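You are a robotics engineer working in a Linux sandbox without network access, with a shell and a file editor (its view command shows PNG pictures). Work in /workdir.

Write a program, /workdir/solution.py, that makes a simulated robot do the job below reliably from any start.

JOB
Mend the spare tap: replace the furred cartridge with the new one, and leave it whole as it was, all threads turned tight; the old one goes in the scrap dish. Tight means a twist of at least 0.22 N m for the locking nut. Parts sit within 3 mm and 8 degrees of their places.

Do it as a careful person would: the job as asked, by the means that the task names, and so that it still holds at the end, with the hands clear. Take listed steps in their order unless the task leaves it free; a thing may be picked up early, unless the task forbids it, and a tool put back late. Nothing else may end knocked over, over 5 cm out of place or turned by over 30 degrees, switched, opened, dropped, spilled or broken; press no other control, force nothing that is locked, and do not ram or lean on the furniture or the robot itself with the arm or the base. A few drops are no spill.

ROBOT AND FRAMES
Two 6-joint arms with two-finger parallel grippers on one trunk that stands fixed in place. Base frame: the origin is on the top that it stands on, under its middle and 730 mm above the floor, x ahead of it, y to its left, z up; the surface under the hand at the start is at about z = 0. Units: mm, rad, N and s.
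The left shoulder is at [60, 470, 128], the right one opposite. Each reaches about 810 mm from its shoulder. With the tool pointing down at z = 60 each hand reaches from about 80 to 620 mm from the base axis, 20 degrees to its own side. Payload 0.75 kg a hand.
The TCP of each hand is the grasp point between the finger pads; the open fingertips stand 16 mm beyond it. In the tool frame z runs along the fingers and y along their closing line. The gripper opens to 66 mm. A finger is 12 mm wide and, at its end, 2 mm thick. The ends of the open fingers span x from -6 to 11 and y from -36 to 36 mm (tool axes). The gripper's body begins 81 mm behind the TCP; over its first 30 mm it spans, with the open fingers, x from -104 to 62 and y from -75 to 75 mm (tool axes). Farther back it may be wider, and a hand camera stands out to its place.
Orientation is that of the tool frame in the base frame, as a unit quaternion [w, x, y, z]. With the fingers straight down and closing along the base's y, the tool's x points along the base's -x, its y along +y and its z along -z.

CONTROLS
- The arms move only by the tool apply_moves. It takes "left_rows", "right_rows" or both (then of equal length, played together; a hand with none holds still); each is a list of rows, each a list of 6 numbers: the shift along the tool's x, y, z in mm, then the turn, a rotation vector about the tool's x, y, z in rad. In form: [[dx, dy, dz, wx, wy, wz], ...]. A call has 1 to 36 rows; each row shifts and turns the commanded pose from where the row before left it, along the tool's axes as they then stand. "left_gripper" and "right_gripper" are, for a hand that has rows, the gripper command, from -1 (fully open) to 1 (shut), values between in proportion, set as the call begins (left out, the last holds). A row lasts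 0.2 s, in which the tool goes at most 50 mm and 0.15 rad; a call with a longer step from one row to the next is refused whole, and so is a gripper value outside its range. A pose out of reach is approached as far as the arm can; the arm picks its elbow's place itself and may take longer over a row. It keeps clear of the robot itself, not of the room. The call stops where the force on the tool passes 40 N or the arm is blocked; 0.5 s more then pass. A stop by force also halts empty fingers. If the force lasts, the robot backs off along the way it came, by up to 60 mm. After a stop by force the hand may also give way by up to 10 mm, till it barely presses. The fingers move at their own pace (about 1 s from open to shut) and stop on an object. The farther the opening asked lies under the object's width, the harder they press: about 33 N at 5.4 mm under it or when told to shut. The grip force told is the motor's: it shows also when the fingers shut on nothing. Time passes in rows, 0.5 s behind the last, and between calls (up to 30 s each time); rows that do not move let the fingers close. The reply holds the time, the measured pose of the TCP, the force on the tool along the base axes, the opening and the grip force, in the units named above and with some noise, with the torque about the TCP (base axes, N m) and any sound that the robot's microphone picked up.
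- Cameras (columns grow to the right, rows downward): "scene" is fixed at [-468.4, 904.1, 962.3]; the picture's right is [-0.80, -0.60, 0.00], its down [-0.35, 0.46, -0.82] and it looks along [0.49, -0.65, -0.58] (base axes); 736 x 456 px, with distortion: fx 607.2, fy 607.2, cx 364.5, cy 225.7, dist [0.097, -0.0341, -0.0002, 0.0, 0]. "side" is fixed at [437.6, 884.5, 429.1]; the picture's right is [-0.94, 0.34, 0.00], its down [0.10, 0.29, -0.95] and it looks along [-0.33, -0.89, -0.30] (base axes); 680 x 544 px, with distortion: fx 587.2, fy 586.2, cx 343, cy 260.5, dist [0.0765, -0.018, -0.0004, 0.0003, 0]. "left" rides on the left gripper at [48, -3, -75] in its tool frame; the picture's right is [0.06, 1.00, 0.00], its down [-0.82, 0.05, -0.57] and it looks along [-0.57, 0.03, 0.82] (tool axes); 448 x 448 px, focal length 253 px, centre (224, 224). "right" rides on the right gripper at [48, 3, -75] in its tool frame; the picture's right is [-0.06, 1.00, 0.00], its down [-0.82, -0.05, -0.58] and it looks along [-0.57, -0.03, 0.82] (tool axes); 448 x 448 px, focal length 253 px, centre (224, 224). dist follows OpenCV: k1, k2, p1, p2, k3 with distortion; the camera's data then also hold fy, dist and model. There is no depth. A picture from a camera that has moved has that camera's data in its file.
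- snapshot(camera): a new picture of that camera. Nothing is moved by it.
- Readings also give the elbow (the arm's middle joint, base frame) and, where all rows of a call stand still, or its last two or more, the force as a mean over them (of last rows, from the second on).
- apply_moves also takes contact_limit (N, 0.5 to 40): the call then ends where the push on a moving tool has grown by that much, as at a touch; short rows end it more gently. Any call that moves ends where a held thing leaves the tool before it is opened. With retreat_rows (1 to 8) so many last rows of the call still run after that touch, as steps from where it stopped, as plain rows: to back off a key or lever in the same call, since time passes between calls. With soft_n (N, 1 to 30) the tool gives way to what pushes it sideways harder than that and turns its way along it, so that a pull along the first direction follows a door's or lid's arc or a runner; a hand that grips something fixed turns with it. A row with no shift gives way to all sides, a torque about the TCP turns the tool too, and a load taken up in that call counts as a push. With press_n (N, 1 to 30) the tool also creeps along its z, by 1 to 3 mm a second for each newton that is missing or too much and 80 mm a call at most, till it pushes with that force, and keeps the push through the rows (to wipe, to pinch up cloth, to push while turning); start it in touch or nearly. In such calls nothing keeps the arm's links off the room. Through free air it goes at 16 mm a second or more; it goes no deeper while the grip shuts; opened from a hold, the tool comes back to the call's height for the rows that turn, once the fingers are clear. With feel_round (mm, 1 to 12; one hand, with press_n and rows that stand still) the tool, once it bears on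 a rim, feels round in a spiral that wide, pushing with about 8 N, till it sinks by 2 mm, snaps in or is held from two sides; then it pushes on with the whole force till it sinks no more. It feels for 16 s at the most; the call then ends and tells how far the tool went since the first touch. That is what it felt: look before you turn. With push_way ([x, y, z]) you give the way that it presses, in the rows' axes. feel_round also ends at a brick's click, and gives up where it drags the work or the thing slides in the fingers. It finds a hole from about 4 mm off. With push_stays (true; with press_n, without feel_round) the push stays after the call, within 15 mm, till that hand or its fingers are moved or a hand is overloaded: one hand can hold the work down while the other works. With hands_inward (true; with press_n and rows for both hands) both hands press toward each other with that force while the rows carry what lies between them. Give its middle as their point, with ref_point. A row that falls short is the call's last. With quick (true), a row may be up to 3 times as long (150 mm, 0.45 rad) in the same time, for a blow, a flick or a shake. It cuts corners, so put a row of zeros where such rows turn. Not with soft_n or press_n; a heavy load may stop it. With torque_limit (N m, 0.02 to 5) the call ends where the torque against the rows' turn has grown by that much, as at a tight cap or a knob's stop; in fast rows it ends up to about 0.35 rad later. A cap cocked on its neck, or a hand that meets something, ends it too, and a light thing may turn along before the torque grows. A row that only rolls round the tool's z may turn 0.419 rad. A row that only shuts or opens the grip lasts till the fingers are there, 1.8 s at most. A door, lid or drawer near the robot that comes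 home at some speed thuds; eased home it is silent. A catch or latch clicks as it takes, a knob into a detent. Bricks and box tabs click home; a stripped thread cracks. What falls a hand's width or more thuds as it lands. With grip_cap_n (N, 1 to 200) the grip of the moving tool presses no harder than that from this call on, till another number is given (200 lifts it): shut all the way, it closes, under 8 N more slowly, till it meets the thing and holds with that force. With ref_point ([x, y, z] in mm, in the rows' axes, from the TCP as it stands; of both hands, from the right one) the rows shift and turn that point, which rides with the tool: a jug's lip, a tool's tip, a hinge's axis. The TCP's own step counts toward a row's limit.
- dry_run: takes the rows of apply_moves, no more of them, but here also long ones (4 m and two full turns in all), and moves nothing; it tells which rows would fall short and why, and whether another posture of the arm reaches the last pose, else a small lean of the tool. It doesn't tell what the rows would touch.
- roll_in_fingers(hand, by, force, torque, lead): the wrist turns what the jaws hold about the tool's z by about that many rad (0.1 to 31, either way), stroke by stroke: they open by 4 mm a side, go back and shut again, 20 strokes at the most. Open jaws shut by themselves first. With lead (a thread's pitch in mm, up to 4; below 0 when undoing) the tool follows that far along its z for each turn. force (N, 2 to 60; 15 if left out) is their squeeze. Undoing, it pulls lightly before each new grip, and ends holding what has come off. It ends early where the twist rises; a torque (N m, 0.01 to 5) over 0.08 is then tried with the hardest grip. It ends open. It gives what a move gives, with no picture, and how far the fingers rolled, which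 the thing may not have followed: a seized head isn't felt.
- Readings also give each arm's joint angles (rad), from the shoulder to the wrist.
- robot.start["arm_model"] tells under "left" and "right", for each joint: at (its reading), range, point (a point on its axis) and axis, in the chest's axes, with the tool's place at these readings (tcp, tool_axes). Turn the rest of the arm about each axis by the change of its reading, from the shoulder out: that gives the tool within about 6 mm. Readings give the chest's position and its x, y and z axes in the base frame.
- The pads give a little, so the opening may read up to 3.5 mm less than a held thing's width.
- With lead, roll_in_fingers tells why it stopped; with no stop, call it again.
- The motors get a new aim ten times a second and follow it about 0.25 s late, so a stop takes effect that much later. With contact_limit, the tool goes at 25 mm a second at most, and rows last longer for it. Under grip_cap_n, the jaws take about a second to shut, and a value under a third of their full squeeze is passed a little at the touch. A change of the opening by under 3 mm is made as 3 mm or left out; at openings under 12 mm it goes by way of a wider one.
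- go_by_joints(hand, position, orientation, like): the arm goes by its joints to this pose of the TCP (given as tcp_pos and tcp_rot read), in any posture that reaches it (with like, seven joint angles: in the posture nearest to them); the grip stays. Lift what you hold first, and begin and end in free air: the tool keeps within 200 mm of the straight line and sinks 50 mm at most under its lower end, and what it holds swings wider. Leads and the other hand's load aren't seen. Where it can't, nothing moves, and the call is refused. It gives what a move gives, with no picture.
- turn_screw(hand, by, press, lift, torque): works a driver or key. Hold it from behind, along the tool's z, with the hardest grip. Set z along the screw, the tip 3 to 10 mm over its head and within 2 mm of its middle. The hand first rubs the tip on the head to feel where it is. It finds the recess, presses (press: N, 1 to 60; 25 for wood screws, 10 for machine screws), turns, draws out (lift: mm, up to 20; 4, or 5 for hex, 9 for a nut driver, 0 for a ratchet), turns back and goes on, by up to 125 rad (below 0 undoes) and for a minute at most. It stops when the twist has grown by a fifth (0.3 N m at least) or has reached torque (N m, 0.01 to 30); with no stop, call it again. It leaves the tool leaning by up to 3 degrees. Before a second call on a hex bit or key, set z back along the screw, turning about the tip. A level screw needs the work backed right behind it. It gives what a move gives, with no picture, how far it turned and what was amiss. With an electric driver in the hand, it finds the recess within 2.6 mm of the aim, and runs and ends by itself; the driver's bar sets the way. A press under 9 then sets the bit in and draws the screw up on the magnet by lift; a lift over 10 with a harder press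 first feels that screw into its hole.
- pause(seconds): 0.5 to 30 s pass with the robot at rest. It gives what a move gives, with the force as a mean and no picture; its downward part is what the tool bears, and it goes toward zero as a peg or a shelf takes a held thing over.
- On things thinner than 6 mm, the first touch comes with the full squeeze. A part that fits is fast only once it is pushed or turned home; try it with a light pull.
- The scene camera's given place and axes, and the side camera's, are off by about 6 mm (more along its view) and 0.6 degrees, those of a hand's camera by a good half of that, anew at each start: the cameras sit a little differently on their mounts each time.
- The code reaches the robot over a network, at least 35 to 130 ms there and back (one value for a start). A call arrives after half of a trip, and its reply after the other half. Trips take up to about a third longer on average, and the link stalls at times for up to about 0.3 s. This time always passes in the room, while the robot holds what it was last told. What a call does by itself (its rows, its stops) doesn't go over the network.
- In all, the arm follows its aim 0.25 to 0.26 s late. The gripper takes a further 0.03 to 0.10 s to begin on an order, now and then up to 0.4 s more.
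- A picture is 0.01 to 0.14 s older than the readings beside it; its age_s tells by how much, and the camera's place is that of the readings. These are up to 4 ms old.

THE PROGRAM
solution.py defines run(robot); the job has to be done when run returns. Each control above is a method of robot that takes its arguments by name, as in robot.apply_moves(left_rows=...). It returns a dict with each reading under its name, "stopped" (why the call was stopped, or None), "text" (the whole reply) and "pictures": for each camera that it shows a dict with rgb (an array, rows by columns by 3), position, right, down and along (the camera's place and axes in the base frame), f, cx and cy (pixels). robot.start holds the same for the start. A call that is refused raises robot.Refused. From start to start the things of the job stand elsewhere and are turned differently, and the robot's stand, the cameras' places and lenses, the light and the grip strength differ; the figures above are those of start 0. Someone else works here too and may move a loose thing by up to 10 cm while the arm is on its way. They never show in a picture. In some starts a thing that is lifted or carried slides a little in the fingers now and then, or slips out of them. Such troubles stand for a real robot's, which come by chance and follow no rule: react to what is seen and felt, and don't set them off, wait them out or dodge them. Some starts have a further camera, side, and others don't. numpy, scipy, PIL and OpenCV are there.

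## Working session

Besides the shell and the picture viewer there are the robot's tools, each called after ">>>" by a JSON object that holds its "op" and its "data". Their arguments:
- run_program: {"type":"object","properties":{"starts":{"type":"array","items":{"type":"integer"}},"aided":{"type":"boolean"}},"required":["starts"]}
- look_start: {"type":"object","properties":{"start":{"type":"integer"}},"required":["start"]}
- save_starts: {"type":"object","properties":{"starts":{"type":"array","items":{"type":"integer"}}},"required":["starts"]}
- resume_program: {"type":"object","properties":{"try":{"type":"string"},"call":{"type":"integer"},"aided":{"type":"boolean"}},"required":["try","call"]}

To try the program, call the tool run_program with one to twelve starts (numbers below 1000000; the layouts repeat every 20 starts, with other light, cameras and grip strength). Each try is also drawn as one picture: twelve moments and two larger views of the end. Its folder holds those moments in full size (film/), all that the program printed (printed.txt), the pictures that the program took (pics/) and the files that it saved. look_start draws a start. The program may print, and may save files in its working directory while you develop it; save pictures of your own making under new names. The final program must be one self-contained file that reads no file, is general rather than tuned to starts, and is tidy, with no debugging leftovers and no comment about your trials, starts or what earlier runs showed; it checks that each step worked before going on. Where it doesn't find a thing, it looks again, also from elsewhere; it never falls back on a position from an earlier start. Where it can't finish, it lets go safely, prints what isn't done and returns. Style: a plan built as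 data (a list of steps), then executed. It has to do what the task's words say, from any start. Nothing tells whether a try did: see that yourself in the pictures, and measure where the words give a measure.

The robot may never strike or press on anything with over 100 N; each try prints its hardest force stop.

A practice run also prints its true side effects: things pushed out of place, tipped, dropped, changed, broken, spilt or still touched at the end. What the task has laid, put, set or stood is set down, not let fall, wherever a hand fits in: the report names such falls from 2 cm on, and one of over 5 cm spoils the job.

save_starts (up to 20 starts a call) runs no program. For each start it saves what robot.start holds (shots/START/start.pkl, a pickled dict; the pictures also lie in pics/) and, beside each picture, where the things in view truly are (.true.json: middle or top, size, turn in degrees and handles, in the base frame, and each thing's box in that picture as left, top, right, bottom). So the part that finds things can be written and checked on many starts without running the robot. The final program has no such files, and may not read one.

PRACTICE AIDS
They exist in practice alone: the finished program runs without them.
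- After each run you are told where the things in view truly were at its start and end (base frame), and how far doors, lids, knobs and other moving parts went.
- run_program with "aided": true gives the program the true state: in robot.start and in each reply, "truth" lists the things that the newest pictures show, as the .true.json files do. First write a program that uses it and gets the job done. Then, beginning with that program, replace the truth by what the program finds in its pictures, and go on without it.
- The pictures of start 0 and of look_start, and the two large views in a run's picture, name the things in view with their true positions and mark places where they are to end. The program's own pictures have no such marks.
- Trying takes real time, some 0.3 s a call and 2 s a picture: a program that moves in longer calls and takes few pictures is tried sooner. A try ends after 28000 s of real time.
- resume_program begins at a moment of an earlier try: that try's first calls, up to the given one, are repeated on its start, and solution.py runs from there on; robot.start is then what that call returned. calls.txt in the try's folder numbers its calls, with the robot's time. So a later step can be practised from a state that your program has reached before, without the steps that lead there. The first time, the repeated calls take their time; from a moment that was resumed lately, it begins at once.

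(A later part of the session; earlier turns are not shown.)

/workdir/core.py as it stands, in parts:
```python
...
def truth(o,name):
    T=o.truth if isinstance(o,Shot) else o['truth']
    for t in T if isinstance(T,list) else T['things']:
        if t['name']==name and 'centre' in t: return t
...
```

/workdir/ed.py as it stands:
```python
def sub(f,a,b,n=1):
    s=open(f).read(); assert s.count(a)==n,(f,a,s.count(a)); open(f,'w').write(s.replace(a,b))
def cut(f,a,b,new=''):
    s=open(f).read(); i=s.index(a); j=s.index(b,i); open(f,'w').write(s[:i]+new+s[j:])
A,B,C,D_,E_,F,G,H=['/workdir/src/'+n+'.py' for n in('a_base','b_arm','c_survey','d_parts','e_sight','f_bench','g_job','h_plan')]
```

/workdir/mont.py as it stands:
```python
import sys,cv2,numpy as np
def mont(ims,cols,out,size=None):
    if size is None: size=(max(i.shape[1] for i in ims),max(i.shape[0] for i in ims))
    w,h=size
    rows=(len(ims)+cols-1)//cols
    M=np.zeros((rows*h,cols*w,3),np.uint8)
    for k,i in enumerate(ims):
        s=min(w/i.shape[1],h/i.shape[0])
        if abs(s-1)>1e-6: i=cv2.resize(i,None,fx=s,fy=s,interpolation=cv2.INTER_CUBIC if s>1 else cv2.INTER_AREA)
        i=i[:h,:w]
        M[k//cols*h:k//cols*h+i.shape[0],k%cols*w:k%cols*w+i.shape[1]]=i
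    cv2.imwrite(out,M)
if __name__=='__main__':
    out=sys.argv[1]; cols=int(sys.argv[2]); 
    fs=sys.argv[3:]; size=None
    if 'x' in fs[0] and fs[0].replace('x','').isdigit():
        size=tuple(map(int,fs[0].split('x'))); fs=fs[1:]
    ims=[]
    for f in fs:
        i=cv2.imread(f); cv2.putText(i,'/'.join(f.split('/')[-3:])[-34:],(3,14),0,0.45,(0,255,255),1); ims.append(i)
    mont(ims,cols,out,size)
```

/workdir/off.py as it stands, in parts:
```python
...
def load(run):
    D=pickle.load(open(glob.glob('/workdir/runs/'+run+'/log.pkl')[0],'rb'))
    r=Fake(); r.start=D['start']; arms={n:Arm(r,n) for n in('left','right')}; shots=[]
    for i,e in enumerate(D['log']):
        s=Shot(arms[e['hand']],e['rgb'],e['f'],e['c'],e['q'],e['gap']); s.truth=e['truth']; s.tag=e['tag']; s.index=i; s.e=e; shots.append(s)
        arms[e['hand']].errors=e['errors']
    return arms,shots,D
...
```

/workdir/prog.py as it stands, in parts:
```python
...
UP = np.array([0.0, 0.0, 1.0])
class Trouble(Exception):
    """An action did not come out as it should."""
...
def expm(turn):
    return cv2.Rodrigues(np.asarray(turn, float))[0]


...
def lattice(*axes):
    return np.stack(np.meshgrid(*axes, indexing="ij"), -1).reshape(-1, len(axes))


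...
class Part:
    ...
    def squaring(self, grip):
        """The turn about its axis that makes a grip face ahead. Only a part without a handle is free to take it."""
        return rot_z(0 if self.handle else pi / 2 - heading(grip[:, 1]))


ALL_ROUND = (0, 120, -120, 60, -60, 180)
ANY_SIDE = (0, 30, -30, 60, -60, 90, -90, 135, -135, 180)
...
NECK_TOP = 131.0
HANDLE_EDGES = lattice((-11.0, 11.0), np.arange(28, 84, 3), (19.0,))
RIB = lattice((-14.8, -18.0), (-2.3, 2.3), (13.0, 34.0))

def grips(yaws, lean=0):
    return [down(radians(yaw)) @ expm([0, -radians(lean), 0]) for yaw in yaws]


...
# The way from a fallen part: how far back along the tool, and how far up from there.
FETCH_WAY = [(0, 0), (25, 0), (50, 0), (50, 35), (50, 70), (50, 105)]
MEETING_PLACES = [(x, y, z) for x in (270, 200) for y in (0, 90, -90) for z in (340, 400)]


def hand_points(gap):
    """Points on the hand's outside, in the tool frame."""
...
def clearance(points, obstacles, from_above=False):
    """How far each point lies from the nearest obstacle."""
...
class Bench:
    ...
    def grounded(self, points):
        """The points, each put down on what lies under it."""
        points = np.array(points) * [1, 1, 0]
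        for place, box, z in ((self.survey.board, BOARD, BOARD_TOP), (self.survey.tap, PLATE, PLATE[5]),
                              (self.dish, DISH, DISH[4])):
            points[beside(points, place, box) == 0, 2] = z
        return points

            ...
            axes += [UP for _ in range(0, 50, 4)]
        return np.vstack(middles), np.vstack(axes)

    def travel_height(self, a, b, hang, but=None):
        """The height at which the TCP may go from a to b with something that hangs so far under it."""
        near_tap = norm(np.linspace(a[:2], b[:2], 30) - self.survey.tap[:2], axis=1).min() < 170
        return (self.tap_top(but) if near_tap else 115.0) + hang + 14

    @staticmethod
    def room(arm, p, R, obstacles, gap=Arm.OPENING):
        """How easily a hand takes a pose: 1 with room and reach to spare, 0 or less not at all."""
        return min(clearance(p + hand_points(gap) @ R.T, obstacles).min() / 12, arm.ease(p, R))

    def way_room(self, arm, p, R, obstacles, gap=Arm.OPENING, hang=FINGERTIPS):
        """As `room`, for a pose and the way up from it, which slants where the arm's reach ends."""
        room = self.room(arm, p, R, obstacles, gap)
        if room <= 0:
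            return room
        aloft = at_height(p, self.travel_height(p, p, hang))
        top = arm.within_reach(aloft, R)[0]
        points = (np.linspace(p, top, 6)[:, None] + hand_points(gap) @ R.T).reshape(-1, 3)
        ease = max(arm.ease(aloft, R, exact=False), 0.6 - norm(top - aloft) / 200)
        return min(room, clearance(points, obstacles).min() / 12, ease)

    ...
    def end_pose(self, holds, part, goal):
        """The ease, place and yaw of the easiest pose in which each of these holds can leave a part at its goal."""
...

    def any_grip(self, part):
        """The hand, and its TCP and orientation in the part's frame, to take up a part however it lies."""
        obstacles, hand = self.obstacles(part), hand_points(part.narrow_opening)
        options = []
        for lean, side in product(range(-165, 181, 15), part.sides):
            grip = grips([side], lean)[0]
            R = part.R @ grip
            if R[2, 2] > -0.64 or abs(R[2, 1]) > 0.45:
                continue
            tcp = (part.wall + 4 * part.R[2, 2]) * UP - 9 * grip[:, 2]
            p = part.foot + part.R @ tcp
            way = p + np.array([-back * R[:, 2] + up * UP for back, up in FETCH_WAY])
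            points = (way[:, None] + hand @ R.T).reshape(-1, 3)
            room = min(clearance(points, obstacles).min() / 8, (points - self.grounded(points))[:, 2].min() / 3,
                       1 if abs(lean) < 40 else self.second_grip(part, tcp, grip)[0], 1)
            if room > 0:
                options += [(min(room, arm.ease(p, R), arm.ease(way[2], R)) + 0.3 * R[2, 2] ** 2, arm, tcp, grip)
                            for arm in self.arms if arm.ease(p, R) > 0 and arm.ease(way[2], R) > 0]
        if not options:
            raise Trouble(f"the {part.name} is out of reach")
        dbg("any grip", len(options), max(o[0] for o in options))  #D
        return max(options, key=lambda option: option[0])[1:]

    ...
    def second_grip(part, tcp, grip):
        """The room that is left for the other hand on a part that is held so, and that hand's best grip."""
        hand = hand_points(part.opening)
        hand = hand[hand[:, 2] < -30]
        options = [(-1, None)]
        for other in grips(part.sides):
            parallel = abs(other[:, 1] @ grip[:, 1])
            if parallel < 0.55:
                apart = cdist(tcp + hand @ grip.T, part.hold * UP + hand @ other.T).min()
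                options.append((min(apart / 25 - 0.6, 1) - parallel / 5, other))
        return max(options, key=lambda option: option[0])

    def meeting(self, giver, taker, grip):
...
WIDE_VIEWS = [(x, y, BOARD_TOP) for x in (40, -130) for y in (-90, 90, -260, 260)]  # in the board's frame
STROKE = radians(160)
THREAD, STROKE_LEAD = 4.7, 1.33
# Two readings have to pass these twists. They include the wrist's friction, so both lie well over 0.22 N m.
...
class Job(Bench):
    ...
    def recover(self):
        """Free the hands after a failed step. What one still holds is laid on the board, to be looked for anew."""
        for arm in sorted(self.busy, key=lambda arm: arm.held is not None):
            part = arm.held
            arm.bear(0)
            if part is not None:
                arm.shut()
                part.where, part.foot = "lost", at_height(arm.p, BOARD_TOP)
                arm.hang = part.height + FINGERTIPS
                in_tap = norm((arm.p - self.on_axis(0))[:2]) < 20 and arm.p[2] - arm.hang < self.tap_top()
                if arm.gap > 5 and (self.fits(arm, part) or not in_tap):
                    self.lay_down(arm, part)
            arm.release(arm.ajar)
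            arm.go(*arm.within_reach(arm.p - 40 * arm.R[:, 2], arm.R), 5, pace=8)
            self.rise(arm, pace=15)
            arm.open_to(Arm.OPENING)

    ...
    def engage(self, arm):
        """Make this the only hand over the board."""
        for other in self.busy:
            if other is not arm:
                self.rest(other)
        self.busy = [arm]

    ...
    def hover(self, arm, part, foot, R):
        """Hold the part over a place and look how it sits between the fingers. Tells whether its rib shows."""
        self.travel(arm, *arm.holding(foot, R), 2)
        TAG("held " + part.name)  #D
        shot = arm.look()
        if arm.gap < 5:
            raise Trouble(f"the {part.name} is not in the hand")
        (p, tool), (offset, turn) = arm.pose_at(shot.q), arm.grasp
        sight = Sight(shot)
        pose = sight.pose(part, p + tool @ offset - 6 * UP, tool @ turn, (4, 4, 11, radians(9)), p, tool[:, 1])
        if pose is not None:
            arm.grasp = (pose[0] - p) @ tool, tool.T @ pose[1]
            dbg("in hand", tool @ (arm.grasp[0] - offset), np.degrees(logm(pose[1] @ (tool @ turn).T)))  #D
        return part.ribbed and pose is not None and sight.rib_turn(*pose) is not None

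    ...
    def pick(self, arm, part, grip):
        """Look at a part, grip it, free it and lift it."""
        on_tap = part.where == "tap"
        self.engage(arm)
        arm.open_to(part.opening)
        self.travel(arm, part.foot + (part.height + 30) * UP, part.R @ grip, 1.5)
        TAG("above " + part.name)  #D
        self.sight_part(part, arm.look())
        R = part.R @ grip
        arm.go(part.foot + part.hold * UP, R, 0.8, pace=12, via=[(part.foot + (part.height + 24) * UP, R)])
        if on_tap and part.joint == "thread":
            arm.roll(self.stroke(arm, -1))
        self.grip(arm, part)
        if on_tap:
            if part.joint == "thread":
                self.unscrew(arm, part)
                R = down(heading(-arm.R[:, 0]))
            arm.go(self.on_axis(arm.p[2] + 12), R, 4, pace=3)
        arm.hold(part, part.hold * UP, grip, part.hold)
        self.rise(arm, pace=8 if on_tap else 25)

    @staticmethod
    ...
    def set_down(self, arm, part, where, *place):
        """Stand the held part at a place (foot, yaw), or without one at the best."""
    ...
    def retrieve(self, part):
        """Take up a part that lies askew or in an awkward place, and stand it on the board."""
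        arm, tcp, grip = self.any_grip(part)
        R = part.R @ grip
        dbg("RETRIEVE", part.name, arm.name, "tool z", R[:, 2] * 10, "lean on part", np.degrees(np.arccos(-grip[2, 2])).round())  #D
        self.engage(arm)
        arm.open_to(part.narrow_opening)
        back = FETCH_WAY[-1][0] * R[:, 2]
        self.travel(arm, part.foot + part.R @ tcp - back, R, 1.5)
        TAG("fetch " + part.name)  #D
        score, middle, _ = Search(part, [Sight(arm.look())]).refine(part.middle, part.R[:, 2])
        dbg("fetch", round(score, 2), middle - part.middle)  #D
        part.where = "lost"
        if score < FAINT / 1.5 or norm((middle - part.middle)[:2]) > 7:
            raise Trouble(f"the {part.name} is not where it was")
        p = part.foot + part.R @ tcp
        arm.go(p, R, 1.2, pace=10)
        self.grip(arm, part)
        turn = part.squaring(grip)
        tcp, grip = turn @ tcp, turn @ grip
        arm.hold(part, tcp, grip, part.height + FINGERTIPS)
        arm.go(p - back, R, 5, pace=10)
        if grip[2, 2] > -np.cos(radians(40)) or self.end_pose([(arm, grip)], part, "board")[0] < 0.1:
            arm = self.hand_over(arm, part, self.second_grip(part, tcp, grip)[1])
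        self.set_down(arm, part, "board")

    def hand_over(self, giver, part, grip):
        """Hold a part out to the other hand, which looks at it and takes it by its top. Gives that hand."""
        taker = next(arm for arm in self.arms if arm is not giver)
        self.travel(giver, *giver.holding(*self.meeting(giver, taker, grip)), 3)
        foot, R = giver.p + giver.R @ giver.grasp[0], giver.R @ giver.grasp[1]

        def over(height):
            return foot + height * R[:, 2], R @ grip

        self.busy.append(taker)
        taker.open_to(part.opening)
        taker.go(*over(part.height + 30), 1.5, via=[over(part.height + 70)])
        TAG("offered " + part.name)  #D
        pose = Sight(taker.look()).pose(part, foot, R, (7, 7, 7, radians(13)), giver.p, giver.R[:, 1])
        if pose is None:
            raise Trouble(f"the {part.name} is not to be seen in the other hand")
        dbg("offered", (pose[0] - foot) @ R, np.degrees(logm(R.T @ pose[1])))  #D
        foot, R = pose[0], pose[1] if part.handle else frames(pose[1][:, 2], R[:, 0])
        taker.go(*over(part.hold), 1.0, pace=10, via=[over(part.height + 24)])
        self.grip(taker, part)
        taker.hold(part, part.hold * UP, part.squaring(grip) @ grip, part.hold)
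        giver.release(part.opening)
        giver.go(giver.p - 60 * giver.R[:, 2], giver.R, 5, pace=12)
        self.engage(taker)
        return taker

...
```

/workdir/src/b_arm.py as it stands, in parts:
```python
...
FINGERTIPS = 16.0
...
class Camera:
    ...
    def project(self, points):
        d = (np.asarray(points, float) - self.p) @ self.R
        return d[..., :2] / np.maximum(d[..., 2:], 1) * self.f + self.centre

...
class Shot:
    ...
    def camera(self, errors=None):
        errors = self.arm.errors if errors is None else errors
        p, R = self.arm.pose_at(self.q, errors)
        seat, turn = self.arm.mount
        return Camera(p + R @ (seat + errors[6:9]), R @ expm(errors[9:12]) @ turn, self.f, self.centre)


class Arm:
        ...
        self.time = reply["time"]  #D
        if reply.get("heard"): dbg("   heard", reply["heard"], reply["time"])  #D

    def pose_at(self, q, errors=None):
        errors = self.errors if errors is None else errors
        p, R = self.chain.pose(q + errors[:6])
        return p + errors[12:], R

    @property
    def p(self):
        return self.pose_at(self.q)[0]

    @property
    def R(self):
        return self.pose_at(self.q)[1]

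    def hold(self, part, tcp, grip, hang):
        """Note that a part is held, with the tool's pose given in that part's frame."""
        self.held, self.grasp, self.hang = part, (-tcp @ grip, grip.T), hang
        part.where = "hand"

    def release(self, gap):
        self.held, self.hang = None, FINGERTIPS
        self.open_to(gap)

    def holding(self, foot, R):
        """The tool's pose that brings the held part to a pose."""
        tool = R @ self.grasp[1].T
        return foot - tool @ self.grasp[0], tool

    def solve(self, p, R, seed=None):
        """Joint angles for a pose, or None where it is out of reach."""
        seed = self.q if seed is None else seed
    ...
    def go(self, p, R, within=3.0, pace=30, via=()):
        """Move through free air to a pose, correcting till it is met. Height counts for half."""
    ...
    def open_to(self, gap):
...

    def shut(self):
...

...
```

>>> {"op": "run_program", "data": {"starts": [88,89,90,91,92,93,94,95,96,97,98,99]}}

```text
start 88: the program ran to its end; ended at 951 s after 427 calls; force stops 0; side effects: none; picture: runs/032_start88/film.png
truly, at the start (base frame, mm): new cartridge middle [178.0, -86.0, 46.0], turned 124.0 degrees; dome cover middle [145.0, 45.0, 140.0], turned -90.0 degrees; tap lever middle [145.0, 79.0, 173.0], turned -90.0 degrees; scrap dish top [145.0, -175.0, 19.0], turned -90.0 degrees; tap body middle [145.0, 71.0, 73.0], turned -90.0 degrees; spare tap leaflet middle [478.0, 219.0, 133.0], turned -90.0 degrees; tap board middle [195.0, 55.0, 8.0], turned -90.0 degrees; scrap dish middle [145.0, -175.0, 26.0], turned -90.0 degrees
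truly, at the end (base frame, mm): new cartridge middle [144.0, 45.0, 142.0], turned -90.0 degrees; dome cover middle [145.0, 45.0, 140.0], turned -90.0 degrees; tap lever middle [145.0, 79.0, 173.0], turned -89.0 degrees; furred cartridge middle [148.0, -176.0, 50.0], turned -123.0 degrees; scrap dish top [145.0, -175.0, 19.0], turned -90.0 degrees; spare tap leaflet middle [478.0, 219.0, 133.0], turned -90.0 degrees; scrap dish middle [145.0, -175.0, 26.0], turned -90.0 degrees
Trying to find the tap and calibrate the arms: the tap is not clear in the pictures.
Trying to fit the new cartridge: the rib of the new cartridge is not to be seen.
The tap is mended.

start 89: the program ran to its end; ended at 610 s after 296 calls; force stops 0; side effects: none; picture: runs/032_start89/film.png
truly, at the start (base frame, mm): new cartridge middle [149.0, -172.0, 46.0], turned 40.0 degrees; dome cover middle [195.0, 45.0, 140.0], turned -90.0 degrees; tap lever middle [195.0, 79.0, 173.0], turned -90.0 degrees; scrap dish top [257.0, -115.0, 19.0], turned 177.0 degrees; tap body middle [195.0, 71.0, 73.0], turned -90.0 degrees; scrap dish middle [257.0, -115.0, 26.0], turned 177.0 degrees; tap board middle [245.0, 55.0, 8.0], turned -90.0 degrees; spare tap leaflet middle [509.0, 230.0, 133.0], turned -87.0 degrees
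truly, at the end (base frame, mm): new cartridge middle [194.0, 45.0, 142.0], turned -90.0 degrees; dome cover middle [195.0, 45.0, 140.0], turned -89.0 degrees; tap lever middle [195.0, 79.0, 173.0], turned -90.0 degrees; furred cartridge middle [260.0, -117.0, 50.0], turned -90.0 degrees; scrap dish top [257.0, -115.0, 19.0], turned 177.0 degrees; spare tap leaflet middle [509.0, 230.0, 133.0], turned -87.0 degrees; scrap dish middle [257.0, -115.0, 26.0], turned 177.0 degrees; tap body middle [195.0, 71.0, 73.0], turned -90.0 degrees; tap board middle [245.0, 55.0, 8.0], turned -90.0 degrees
The tap is mended.

start 90: the program ran to its end; ended at 1101 s after 469 calls; force stops 0; side effects: none; picture: runs/032_start90/film.png
truly, at the start (base frame, mm): new cartridge middle [290.0, -79.0, 46.0], turned 173.0 degrees; dome cover middle [195.0, -55.0, 140.0], turned -90.0 degrees; tap lever middle [195.0, -21.0, 173.0], turned -90.0 degrees; scrap dish top [160.0, -279.0, 19.0], turned -64.0 degrees; scrap dish middle [160.0, -279.0, 26.0], turned -64.0 degrees
truly, at the end (base frame, mm): new cartridge middle [194.0, -55.0, 142.0], turned -91.0 degrees; dome cover middle [195.0, -55.0, 140.0], turned -90.0 degrees; tap lever middle [195.0, -22.0, 173.0], turned -90.0 degrees; furred cartridge middle [166.0, -278.0, 50.0], turned 87.0 degrees; scrap dish top [160.0, -279.0, 19.0], turned -64.0 degrees; scrap dish middle [160.0, -279.0, 26.0], turned -64.0 degrees; spare tap leaflet middle [512.0, 141.0, 133.0], turned -86.0 degrees; tap body middle [195.0, -29.0, 73.0], turned -90.0 degrees
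Trying to press the lever on: the lever is not where it was.
Trying to press the lever on: stopped in row 9 (right hand): the held thing left the tool; the commanded pose is now the measured one.
Trying to press the lever on: the lever is not between the fingers.
The tap is mended.

start 91: the program ran to its end; ended at 630 s after 314 calls; force stops 0; side effects: none; picture: runs/032_start91/film.png
truly, at the start (base frame, mm): new cartridge middle [237.0, -22.0, 46.0], turned -95.0 degrees; dome cover middle [145.0, 45.0, 140.0], turned -90.0 degrees; tap lever middle [145.0, 79.0, 173.0], turned -90.0 degrees; scrap dish top [138.0, -146.0, 19.0], turned -84.0 degrees; tap body middle [145.0, 71.0, 73.0], turned -90.0 degrees; spare tap leaflet middle [437.0, 267.0, 133.0], turned -89.0 degrees; tap board middle [195.0, 55.0, 8.0], turned -90.0 degrees; scrap dish middle [138.0, -146.0, 26.0], turned -84.0 degrees
truly, at the end (base frame, mm): new cartridge middle [144.0, 45.0, 142.0], turned -90.0 degrees; dome cover middle [145.0, 45.0, 140.0], turned -90.0 degrees; tap lever middle [145.0, 78.0, 173.0], turned -90.0 degrees; furred cartridge middle [137.0, -142.0, 50.0], turned -60.0 degrees; scrap dish top [138.0, -146.0, 19.0], turned -84.0 degrees; spare tap leaflet middle [437.0, 267.0, 133.0], turned -89.0 degrees; scrap dish middle [138.0, -146.0, 26.0], turned -84.0 degrees
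The tap is mended.

start 92: the program ran to its end; ended at 730 s after 352 calls; force stops 0; side effects: none; picture: runs/032_start92/film.png
truly, at the start (base frame, mm): new cartridge middle [147.0, -86.0, 46.0], turned -174.0 degrees; dome cover middle [195.0, 45.0, 140.0], turned -90.0 degrees; tap lever middle [195.0, 79.0, 173.0], turned -90.0 degrees; scrap dish top [195.0, -175.0, 19.0], turned -90.0 degrees; tap body middle [195.0, 71.0, 73.0], turned -90.0 degrees; scrap dish middle [195.0, -175.0, 26.0], turned -90.0 degrees; tap board middle [245.0, 55.0, 8.0], turned -90.0 degrees; spare tap leaflet middle [495.0, 334.0, 133.0], turned -93.0 degrees
truly, at the end (base frame, mm): new cartridge middle [193.0, 46.0, 142.0], turned -90.0 degrees; dome cover middle [195.0, 45.0, 140.0], turned -90.0 degrees; tap lever middle [195.0, 79.0, 173.0], turned -90.0 degrees; furred cartridge middle [192.0, -174.0, 50.0], turned -59.0 degrees; scrap dish top [195.0, -175.0, 19.0], turned -90.0 degrees; spare tap leaflet middle [495.0, 334.0, 133.0], turned -93.0 degrees; scrap dish middle [195.0, -175.0, 26.0], turned -90.0 degrees; tap body middle [195.0, 71.0, 73.0], turned -90.0 degrees
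Trying to fit the new cartridge: the rib of the new cartridge is not to be seen.
The tap is mended.

start 93: the program ran to its end; ended at 698 s after 327 calls; force stops 0; side effects: none; picture: runs/032_start93/film.png
truly, at the start (base frame, mm): new cartridge middle [180.0, -89.0, 46.0], turned -110.0 degrees; dome cover middle [145.0, 45.0, 140.0], turned -90.0 degrees; tap lever middle [145.0, 79.0, 173.0], turned -90.0 degrees; scrap dish top [145.0, -175.0, 19.0], turned -90.0 degrees; tap body middle [145.0, 71.0, 73.0], turned -90.0 degrees; spare tap leaflet middle [461.0, 219.0, 133.0], turned -95.0 degrees; tap board middle [195.0, 55.0, 8.0], turned -90.0 degrees; scrap dish middle [145.0, -175.0, 26.0], turned -90.0 degrees
truly, at the end (base frame, mm): new cartridge middle [144.0, 44.0, 142.0], turned -90.0 degrees; dome cover middle [145.0, 45.0, 140.0], turned -90.0 degrees; tap lever middle [145.0, 78.0, 173.0], turned -90.0 degrees; furred cartridge middle [145.0, -175.0, 50.0], turned -59.0 degrees; scrap dish top [145.0, -175.0, 19.0], turned -90.0 degrees; spare tap leaflet middle [461.0, 219.0, 133.0], turned -95.0 degrees; scrap dish middle [145.0, -175.0, 26.0], turned -90.0 degrees; tap body middle [145.0, 71.0, 73.0], turned -90.0 degrees
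Trying to screw the locking nut on tight: the nut is not where it was.
The tap is mended.

start 94: the program ran to its end; ended at 645 s after 321 calls; force stops 0; side effects: none; picture: runs/032_start94/film.png
truly, at the start (base frame, mm): new cartridge middle [148.0, -91.0, 46.0], turned -5.0 degrees; dome cover middle [145.0, 45.0, 140.0], turned -90.0 degrees; tap lever middle [145.0, 79.0, 173.0], turned -90.0 degrees; scrap dish top [145.0, -175.0, 19.0], turned -90.0 degrees; tap body middle [145.0, 71.0, 73.0], turned -90.0 degrees; tap board middle [195.0, 55.0, 8.0], turned -90.0 degrees; scrap dish middle [145.0, -175.0, 26.0], turned -90.0 degrees; spare tap leaflet middle [449.0, 353.0, 133.0], turned -93.0 degrees
truly, at the end (base frame, mm): new cartridge middle [144.0, 44.0, 142.0], turned -90.0 degrees; dome cover middle [145.0, 45.0, 140.0], turned -90.0 degrees; tap lever middle [145.0, 79.0, 173.0], turned -90.0 degrees; furred cartridge middle [146.0, -171.0, 50.0], turned -60.0 degrees; scrap dish top [145.0, -175.0, 19.0], turned -90.0 degrees; spare tap leaflet middle [449.0, 353.0, 133.0], turned -93.0 degrees; scrap dish middle [145.0, -175.0, 26.0], turned -90.0 degrees
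The tap is mended.

start 95: the program ran to its end; ended at 687 s after 336 calls; force stops 0; side effects: none; picture: runs/032_start95/film.png
truly, at the start (base frame, mm): new cartridge middle [315.0, -86.0, 46.0], turned -66.0 degrees; dome cover middle [245.0, 45.0, 140.0], turned -90.0 degrees; tap lever middle [245.0, 79.0, 173.0], turned -90.0 degrees; scrap dish top [245.0, -175.0, 19.0], turned -90.0 degrees; tap body middle [245.0, 71.0, 73.0], turned -90.0 degrees; scrap dish middle [245.0, -175.0, 26.0], turned -90.0 degrees; tap board middle [295.0, 55.0, 8.0], turned -90.0 degrees; spare tap leaflet middle [572.0, 299.0, 133.0], turned -91.0 degrees
truly, at the end (base frame, mm): dome cover middle [245.0, 45.0, 140.0], turned -90.0 degrees; tap lever middle [245.0, 79.0, 173.0], turned -90.0 degrees; furred cartridge middle [244.0, -176.0, 50.0], turned -91.0 degrees; scrap dish top [245.0, -175.0, 19.0], turned -90.0 degrees; spare tap leaflet middle [572.0, 299.0, 133.0], turned -91.0 degrees; scrap dish middle [245.0, -175.0, 26.0], turned -90.0 degrees; tap body middle [245.0, 71.0, 73.0], turned -90.0 degrees; tap board middle [295.0, 55.0, 8.0], turned -90.0 degrees
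Trying to screw the locking nut on tight: the nut is not where it was.
The tap is mended.

start 96: the program ran to its end; ended at 608 s after 300 calls; force stops 0; side effects: none; picture: runs/032_start96/film.png
truly, at the start (base frame, mm): new cartridge middle [166.0, -85.0, 46.0], turned 41.0 degrees; dome cover middle [145.0, 45.0, 140.0], turned -90.0 degrees; tap lever middle [145.0, 79.0, 173.0], turned -90.0 degrees; scrap dish top [145.0, -175.0, 19.0], turned -90.0 degrees; tap body middle [145.0, 71.0, 73.0], turned -90.0 degrees; scrap dish middle [145.0, -175.0, 26.0], turned -90.0 degrees; tap board middle [195.0, 55.0, 8.0], turned -90.0 degrees; spare tap leaflet middle [441.0, 295.0, 133.0], turned -92.0 degrees
truly, at the end (base frame, mm): new cartridge middle [144.0, 45.0, 142.0], turned -90.0 degrees; dome cover middle [145.0, 45.0, 140.0], turned -90.0 degrees; tap lever middle [145.0, 79.0, 173.0], turned -90.0 degrees; furred cartridge middle [145.0, -174.0, 50.0], turned -60.0 degrees; scrap dish top [145.0, -175.0, 19.0], turned -90.0 degrees; spare tap leaflet middle [441.0, 295.0, 133.0], turned -92.0 degrees; scrap dish middle [145.0, -175.0, 26.0], turned -90.0 degrees
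The tap is mended.

start 97: the program ran to its end; ended at 720 s after 345 calls; force stops 0; side effects: none; picture: runs/032_start97/film.png
truly, at the start (base frame, mm): new cartridge middle [124.0, -80.0, 46.0], turned -90.0 degrees; dome cover middle [145.0, 45.0, 140.0], turned -90.0 degrees; tap lever middle [145.0, 79.0, 173.0], turned -90.0 degrees; scrap dish top [145.0, -175.0, 19.0], turned -90.0 degrees; tap body middle [145.0, 71.0, 73.0], turned -90.0 degrees; spare tap leaflet middle [437.0, 230.0, 133.0], turned -89.0 degrees; tap board middle [195.0, 55.0, 8.0], turned -90.0 degrees; scrap dish middle [145.0, -175.0, 26.0], turned -90.0 degrees
truly, at the end (base frame, mm): new cartridge middle [143.0, 45.0, 142.0], turned -89.0 degrees; dome cover middle [145.0, 45.0, 140.0], turned -66.0 degrees; tap lever middle [145.0, 78.0, 173.0], turned -90.0 degrees; furred cartridge middle [146.0, -171.0, 50.0], turned -120.0 degrees; scrap dish top [145.0, -175.0, 19.0], turned -90.0 degrees; spare tap leaflet middle [437.0, 230.0, 133.0], turned -89.0 degrees; scrap dish middle [145.0, -175.0, 26.0], turned -90.0 degrees; tap body middle [145.0, 71.0, 73.0], turned -90.0 degrees
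Trying to press the dome on: the dome is not where it was.
The tap is mended.

start 98: the program ran to its end; ended at 638 s after 315 calls; force stops 0; side effects: none; picture: runs/032_start98/film.png
truly, at the start (base frame, mm): new cartridge middle [199.0, -88.0, 46.0], turned 44.0 degrees; dome cover middle [145.0, 45.0, 140.0], turned -90.0 degrees; tap lever middle [145.0, 79.0, 173.0], turned -90.0 degrees; scrap dish top [145.0, -175.0, 19.0], turned -90.0 degrees; tap body middle [145.0, 71.0, 73.0], turned -90.0 degrees; tap board middle [195.0, 55.0, 8.0], turned -90.0 degrees; scrap dish middle [145.0, -175.0, 26.0], turned -90.0 degrees; spare tap leaflet middle [451.0, 304.0, 133.0], turned -89.0 degrees
truly, at the end (base frame, mm): new cartridge middle [143.0, 45.0, 142.0], turned -90.0 degrees; dome cover middle [145.0, 45.0, 140.0], turned -90.0 degrees; tap lever middle [145.0, 79.0, 173.0], turned -90.0 degrees; furred cartridge middle [147.0, -173.0, 50.0], turned -60.0 degrees; scrap dish top [145.0, -175.0, 19.0], turned -90.0 degrees; spare tap leaflet middle [451.0, 304.0, 133.0], turned -89.0 degrees; scrap dish middle [145.0, -175.0, 26.0], turned -90.0 degrees; tap body middle [145.0, 71.0, 73.0], turned -90.0 degrees
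The tap is mended.

start 99: the program ran to its end; ended at 621 s after 309 calls; force stops 0; side effects: none; picture: runs/032_start99/film.png
truly, at the start (base frame, mm): new cartridge middle [158.0, -158.0, 46.0], turned 0.0 degrees; dome cover middle [195.0, -55.0, 140.0], turned -90.0 degrees; tap lever middle [195.0, -21.0, 173.0], turned -90.0 degrees; scrap dish top [195.0, -275.0, 19.0], turned -90.0 degrees; scrap dish middle [195.0, -275.0, 26.0], turned -90.0 degrees; spare tap leaflet middle [510.0, 174.0, 133.0], turned -94.0 degrees
truly, at the end (base frame, mm): new cartridge middle [194.0, -55.0, 142.0], turned -92.0 degrees; dome cover middle [195.0, -55.0, 140.0], turned -90.0 degrees; tap lever middle [195.0, -22.0, 173.0], turned -91.0 degrees; furred cartridge middle [199.0, -276.0, 50.0], turned 179.0 degrees; scrap dish top [195.0, -275.0, 19.0], turned -90.0 degrees; scrap dish middle [195.0, -275.0, 26.0], turned -90.0 degrees; spare tap leaflet middle [510.0, 174.0, 133.0], turned -94.0 degrees; tap body middle [195.0, -29.0, 73.0], turned -90.0 degrees
The tap is mended.
```

```bash
cd /workdir; ls runs/032_start95/pics | wc -l; ls runs/032_start95/pics | tail -30 | grep png | tr '\n' ' '; ls runs/032_start97/pics | grep png | tail -14 | tr '\n' ' '
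```

```text
120
233_left.png 235_left.png 238_left.png 242_left.png 251_left.png 253_left.png 298_left.png 302_left.png 311_left.png 315_left.png 341_left.png 346_left.png 355_left.png 358_left.png 380_left.png 286_left.png 288_left.png 292_left.png 298_left.png 304_left.png 311_left.png 314_left.png 320_left.png 324_left.png 350_left.png 355_left.png 365_left.png 368_left.png 391_left.png 
```

View /workdir/runs/032_start95/film.png

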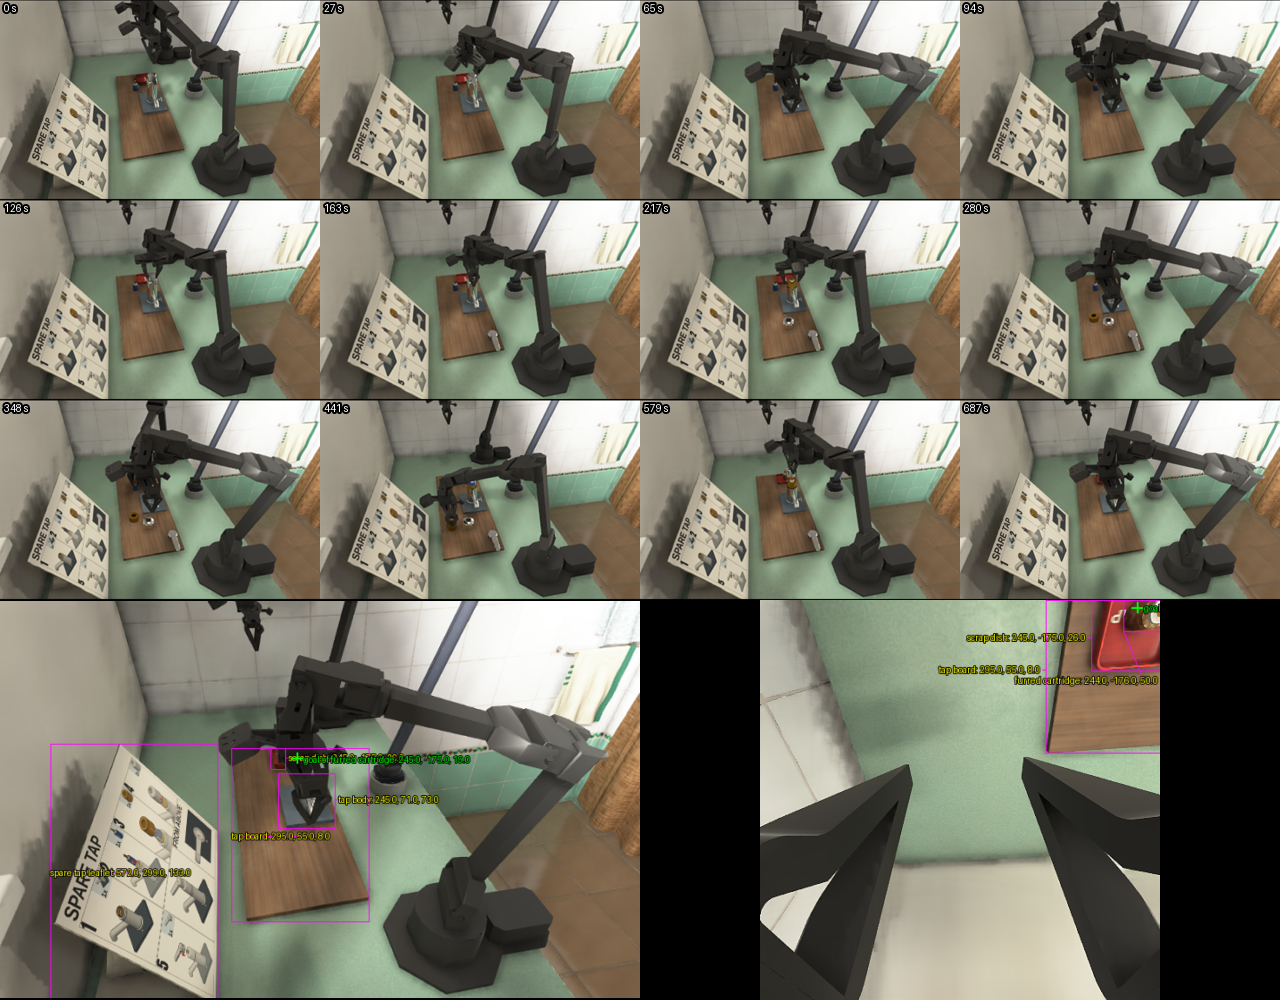

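```bash
cd /workdir && python3 - <<'E'
import cv2,glob
from mont import mont
ims=[]
for run,n in (('032_start95',15),('032_start97',14)):
    fs=sorted(glob.glob(f'runs/{run}/pics/*t.png'))[-n:]
    if run.endswith('95'): fs=[fs[i] for i in (0,4,6,10,14)]+[sorted(glob.glob(f'runs/{run}/pics/*t.png'))[-21]]
    else: fs=[fs[i] for i in (1,4,5,6,9,13)]
    for f in fs:
        im=cv2.resize(cv2.imread(f)[40:300,94:354],None,fx=1,fy=1); cv2.putText(im,run[-2:]+' '+f.split('/')[-1],(3,14),0,.45,(0,255,255),1); ims.append(im)
mont(ims,6,'v/a.png')
E
```

```text
(no output)
```

View /workdir/v/a.png

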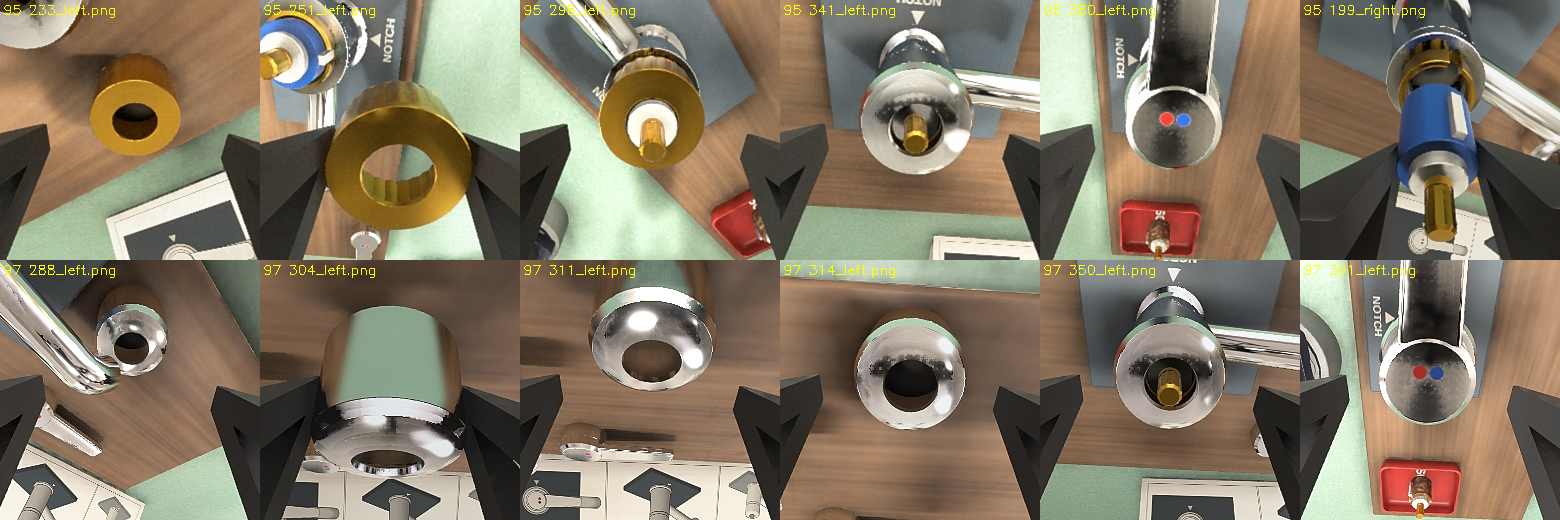

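```bash
cd /workdir && python3 - <<'E'
from off import *
ims=[]
for run in ('030_start44','030_start59'):
    arms,shots,D=load(run)
    ss=[s for s in shots if s.tag=='inspect lever'][-3:]
    for s in ss:
        t=s.truth.get('tap lever'); c=s.camera(); px=c.project(np.array(t['centre'],float)).astype(int)
        x0,y0=np.clip(px-110,0,228); ims.append(cv2.resize(s.rgb[y0:y0+220,x0:x0+220,::-1],None,fx=2,fy=2,interpolation=cv2.INTER_CUBIC))
mont(ims,3,'v/a.png')
E
```

```text
(no output)
```

View /workdir/v/a.png

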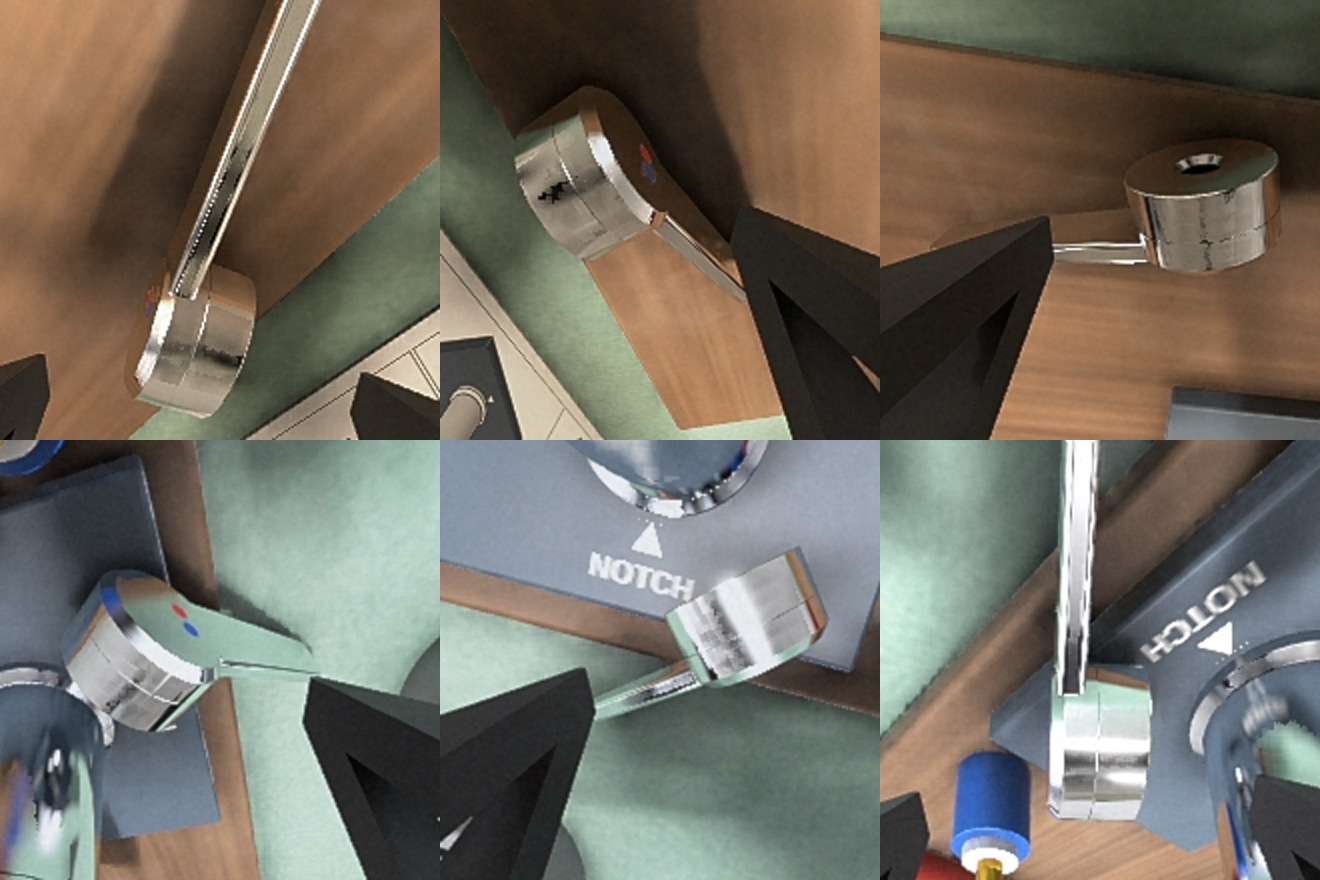

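```bash
cd /workdir && cat mc.py && cp -r src old/src_032 && python3 - <<'E'
from ed import *
cut(D_,'''    @property
    def narrow_opening(self):''','''    @property
    def yaw(self):''','')
cut(D_,'''    @property
    def wall(self):''','''ALL_ROUND =''','''    @property
    def sides(self):
        """All yaws (degrees) at which the fingers can close on it."""
        return [side + off for side in (-90, 90) for off in (0, 30, -30)] if self.handle else range(0, 360, 15)

    def catches(self):
        """All ways to take it: the point between the fingers, the tool's orientation, and the width there."""
        wall = np.mean([z for radius, z in self.profile if radius > self.radius - 0.5])
        for lean in range(-165, 181, 15):
            for grip in grips(self.sides, lean):
                yield (wall + 4 * self.R[2, 2]) * UP, grip, 2 * self.radius
            for grip in grips((-90, 90), lean) if self.handle else ():
                yield HANDLE_MIDDLE, grip, HANDLE_WIDTH
                yield HANDLE_MIDDLE, expm([0, pi / 2, 0]) @ grip, HANDLE_THICKNESS


''')
sub(D_,'''HANDLE_EDGES = lattice((-11.0, 11.0), np.arange(28, 84, 3), (19.0,))
''','''HANDLE_MIDDLE, HANDLE_WIDTH, HANDLE_THICKNESS = np.array([0.0, 48.0, 19.5]), 22.0, 7.0
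HANDLE_EDGES = lattice((-HANDLE_WIDTH / 2, HANDLE_WIDTH / 2), np.arange(28, 84, 3), (19.0,))
''')
cut(F,'''    def any_grip(self, part):''','''    @staticmethod
    def second_grip''','''    def any_grip(self, part):
        """How to take up a part however it lies: the hand, its TCP and orientation in the part's frame, the width."""
        obstacles, options = self.obstacles(part), []
        for point, grip, width in part.catches():
            R, tcp = part.R @ grip, point - 9 * grip[:, 2]
            if R[2, 2] > -0.64 or abs(R[2, 1]) > 0.45:
                continue
            p = part.foot + part.R @ tcp
            way = p + np.array([-back * R[:, 2] + up * UP for back, up in FETCH_WAY])
            points = (way[:, None] + hand_points(width + FETCH_PLAY) @ R.T).reshape(-1, 3)
            room = min(clearance(points, obstacles).min() / 8, (points - self.grounded(points))[:, 2].min() / 3,
                       1 if grip[2, 2] < FROM_ABOVE else self.second_grip(part, tcp, grip)[0], 1)
            for arm in self.arms if room > 0 else ():
                ease = min(room, arm.ease(p, R), arm.ease(way[2], R))
                if ease > 0:
                    options.append((ease + 0.3 * R[2, 2] ** 2 - norm(point[:2]) / 200, arm, tcp, grip, width))
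        if not options:
            raise Trouble(f"the {part.name} is out of reach")
        dbg("any grip", len(options), max(o[0] for o in options))  #D
        return max(options, key=lambda option: option[0])[1:]

''')
sub(F,'''FETCH_WAY = [(0, 0), (25, 0), (50, 0), (50, 35), (50, 70), (50, 105)]
''','''FETCH_WAY = [(0, 0), (25, 0), (50, 0), (50, 35), (50, 70), (50, 105)]
FETCH_PLAY = 12.0
FROM_ABOVE = -np.cos(radians(40))  # a hand that leans less than this on a part can stand it up by itself
''')
sub(F,'''        options = [(-1, None)]
        for other in grips(part.sides):
            parallel = abs(other[:, 1] @ grip[:, 1])
            if parallel < 0.55:
                apart = cdist(tcp + hand @ grip.T, part.hold * UP + hand @ other.T).min()
                options.append((min(apart / 25 - 0.6, 1) - parallel / 5, other))
        return max(options, key=lambda option: option[0])
''','''        options = []
        for other in grips(part.sides):
            parallel = abs(other[:, 1] @ grip[:, 1])
            apart = cdist(tcp + hand @ grip.T, part.hold * UP + hand @ other.T).min() if parallel < 0.55 else 0
            options.append((min(apart / 25 - 0.6, 1) - parallel / 5, other))
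        return max(options, key=lambda option: option[0])
''')
sub(G,'''        arm, tcp, grip = self.any_grip(part)
''','''        arm, tcp, grip, width = self.any_grip(part)
''')
sub(G,'''round())  #D
        self.engage(arm)
        arm.open_to(part.narrow_opening)''','''round(), width)  #D
        self.engage(arm)
        arm.open_to(width + FETCH_PLAY)''')
sub(G,'''        self.grip(arm, part)
        turn = part.squaring(grip)
        tcp, grip = turn @ tcp, turn @ grip
        arm.hold(part, tcp, grip, part.height + FINGERTIPS)
        arm.go(p - back, R, 5, pace=10)
        if grip[2, 2] > -np.cos(radians(40)) or self.end_pose([(arm, grip)], part, "board")[0] < 0.1:
            arm = self.hand_over(arm, part, self.second_grip(part, tcp, grip)[1])
        self.set_down(arm, part, "board")
''','''        self.grip(arm, part, width)
        arm.hold(part, tcp, grip, part.height + FINGERTIPS)
        arm.go(p - back, R, 5, pace=10)
        room, other = self.second_grip(part, tcp, grip)
        if room > 0 and (grip[2, 2] >= FROM_ABOVE or self.end_pose([(arm, grip)], part, "board")[0] < 0.1):
            arm = self.hand_over(arm, part, other)
        self.set_down(arm, part, "board")
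''')
sub(G,'''part.hold * UP, part.squaring(grip) @ grip, part.hold)''','''part.hold * UP, grip, part.hold)''')
sub(G,'''        giver.release(part.opening)
''','''        giver.release(giver.ajar + 7)
''')
sub(G,'''    @staticmethod
    def fits(arm, part):
        return -4.5 < arm.gap - 2 * part.radius < 3

    def grip(self, arm, part):
        arm.shut()
        if not self.fits(arm, part):
''','''    @staticmethod
    def fits(arm, width):
        return -4.5 < arm.gap - width < 3

    def grip(self, arm, part, width=None):
        arm.shut()
        if not self.fits(arm, width or 2 * part.radius):
''')
sub(G,'''if arm.gap > 5 and (self.fits(arm, part) or not in_tap):''','''if arm.gap > EMPTY and (self.fits(arm, 2 * part.radius) or not in_tap):''')
sub(G,'''        if arm.gap < 5:''','''        if arm.gap < EMPTY:''')
sub(G,'''STROKE = radians(160)
''','''EMPTY = 2.5  # fingers that shut to less than this hold nothing
STROKE = radians(160)
''')
sub(F,'''        near_tap = norm(np.linspace(a[:2], b[:2], 30) - self.survey.tap[:2], axis=1).min() < 170
''','''        near_tap = self.survey is None or norm(np.linspace(a[:2], b[:2], 30) - self.survey.tap[:2], axis=1).min() < 170
''')
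E
grep -n "^shut" runs/03[01]*/dbg.txt | awk '{print $2}' | sort -n | head -20 | tr '\n' ' '
```

```text
from off import *
import json,collections
prog.dbg=lambda *a: None
arms,shots,D=load('019_start7')
r=Fake(); r.start=D['start']; rng=np.random.default_rng(int(sys.argv[3]) if len(sys.argv)>3 else 0)
name=sys.argv[1]; res=collections.Counter()
def setup(st):
    T={}
    for f in glob.glob(f'shots/{st}/**/*.true.json',recursive=True): T.update(things(json.load(open(f))))
    j=Job(r); tap=np.r_[T['dome cover']['centre'][:2],0.]; j.survey=Survey(tap); j.survey.board=tap+[50,10,0]; j.arms.sort(key=lambda a:norm(a.shoulder[:2]-tap[:2]))
    j.dish=at_height(T['scrap dish']['centre'],radians(T['scrap dish']['yaw'])); n=j.parts['new cartridge']; n.foot=at_height(T['new cartridge']['centre'],15); n.R=rot_z(radians(T['new cartridge']['yaw']+90)); n.where='board'
    spots={'lever':(110,120),'dome':(-40,180),'nut':(35,220)} if tap[1]>0 else {'lever':(95,-210),'dome':(125,50),'nut':(35,-130)}
    for k,p in j.parts.items():
        if k==name: break
        if k in spots: p.where='board'; p.foot=at_height(tap[:2]+spots[k],15)
        else: p.where='dish'; p.foot=at_height(j.dish,19)
    return j,tap
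for i in range(int(sys.argv[2])):
    j,tap=setup(rng.integers(20)); p=j.parts[name]; p.where='lost'
    while True:
        m=j.grounded([at_height(tap,0)+rot_z(rng.uniform(0,7))[:,0]*rng.uniform(45,230)])[0]
        mode=rng.choice({'lever':['up','down'],'dome':['up','down','side'],'nut':['up','down','side']}.get(name,['up','side','side']))
        R=rot_z(rng.uniform(0,7))@expm([{'up':0,'down':pi,'side':pi/2}[mode],0,0]); mid=m+UP*(p.radius if mode=='side' else p.height/2)
        foot=mid-R[:,2]*p.height/2
        pts=foot+np.vstack([outline([(rr,z,180) for rr,z in p.profile],0)[0]]+([HANDLE_EDGES] if p.handle else []))@R.T
        if clearance(pts+UP,j.obstacles(p)).min()>0 and (pts-j.grounded(pts))[:,2].min()>-1: break
    n=[0]
    j.travel=lambda *a: n.__setitem__(0,n[0]+1)
    for a in j.arms: a.look=lambda: None
    prog.Sight=lambda s: None
    list(islice(j.close_views(p,mid,heading(mid-j.nearest(mid).shoulder)),3))
    p.foot,p.R=foot,R; p.where='board' if mode=='up' else 'askew'; out='?'
    if mode=='up' and j.route(p,p.goal): out='route'
    else:
        try:
            arm,tcp,grip=j.any_grip(p); turn=p.squaring(grip); tcp,grip=turn@tcp,turn@grip; arm.hold(p,tcp,grip,70); out='grip'
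            if grip[2,2]>-.766 or j.end_pose([(arm,grip)],p,'board')[0]<.1:
                g2=j.second_grip(p,tcp,grip)[1]; taker=[a for a in j.arms if a is not arm][0]; j.meeting(arm,taker,g2); out='meet'
                if j.relay((taker,p.squaring(g2)@g2),p)[0]<.1: out='no relay'
        except Trouble as e: out='FAIL '+str(e)[-12:]
    if n[0]<2: out+=' noview'
    res[out]+=1
    if out not in('route','grip','meet'): print(name,tap[:2],(mid-at_height(tap,0)).round(),mode,np.degrees(heading(R[:,1] if mode!='side' else R[:,2])).round(),out,flush=True)
print(res)
0.0 0.0 0.0 0.0 0.0 0.0 0.0 0.0 0.0 0.0 0.0 0.0 0.0 0.0 0.0 0.0 0.0 0.0 0.0 0.0 
```

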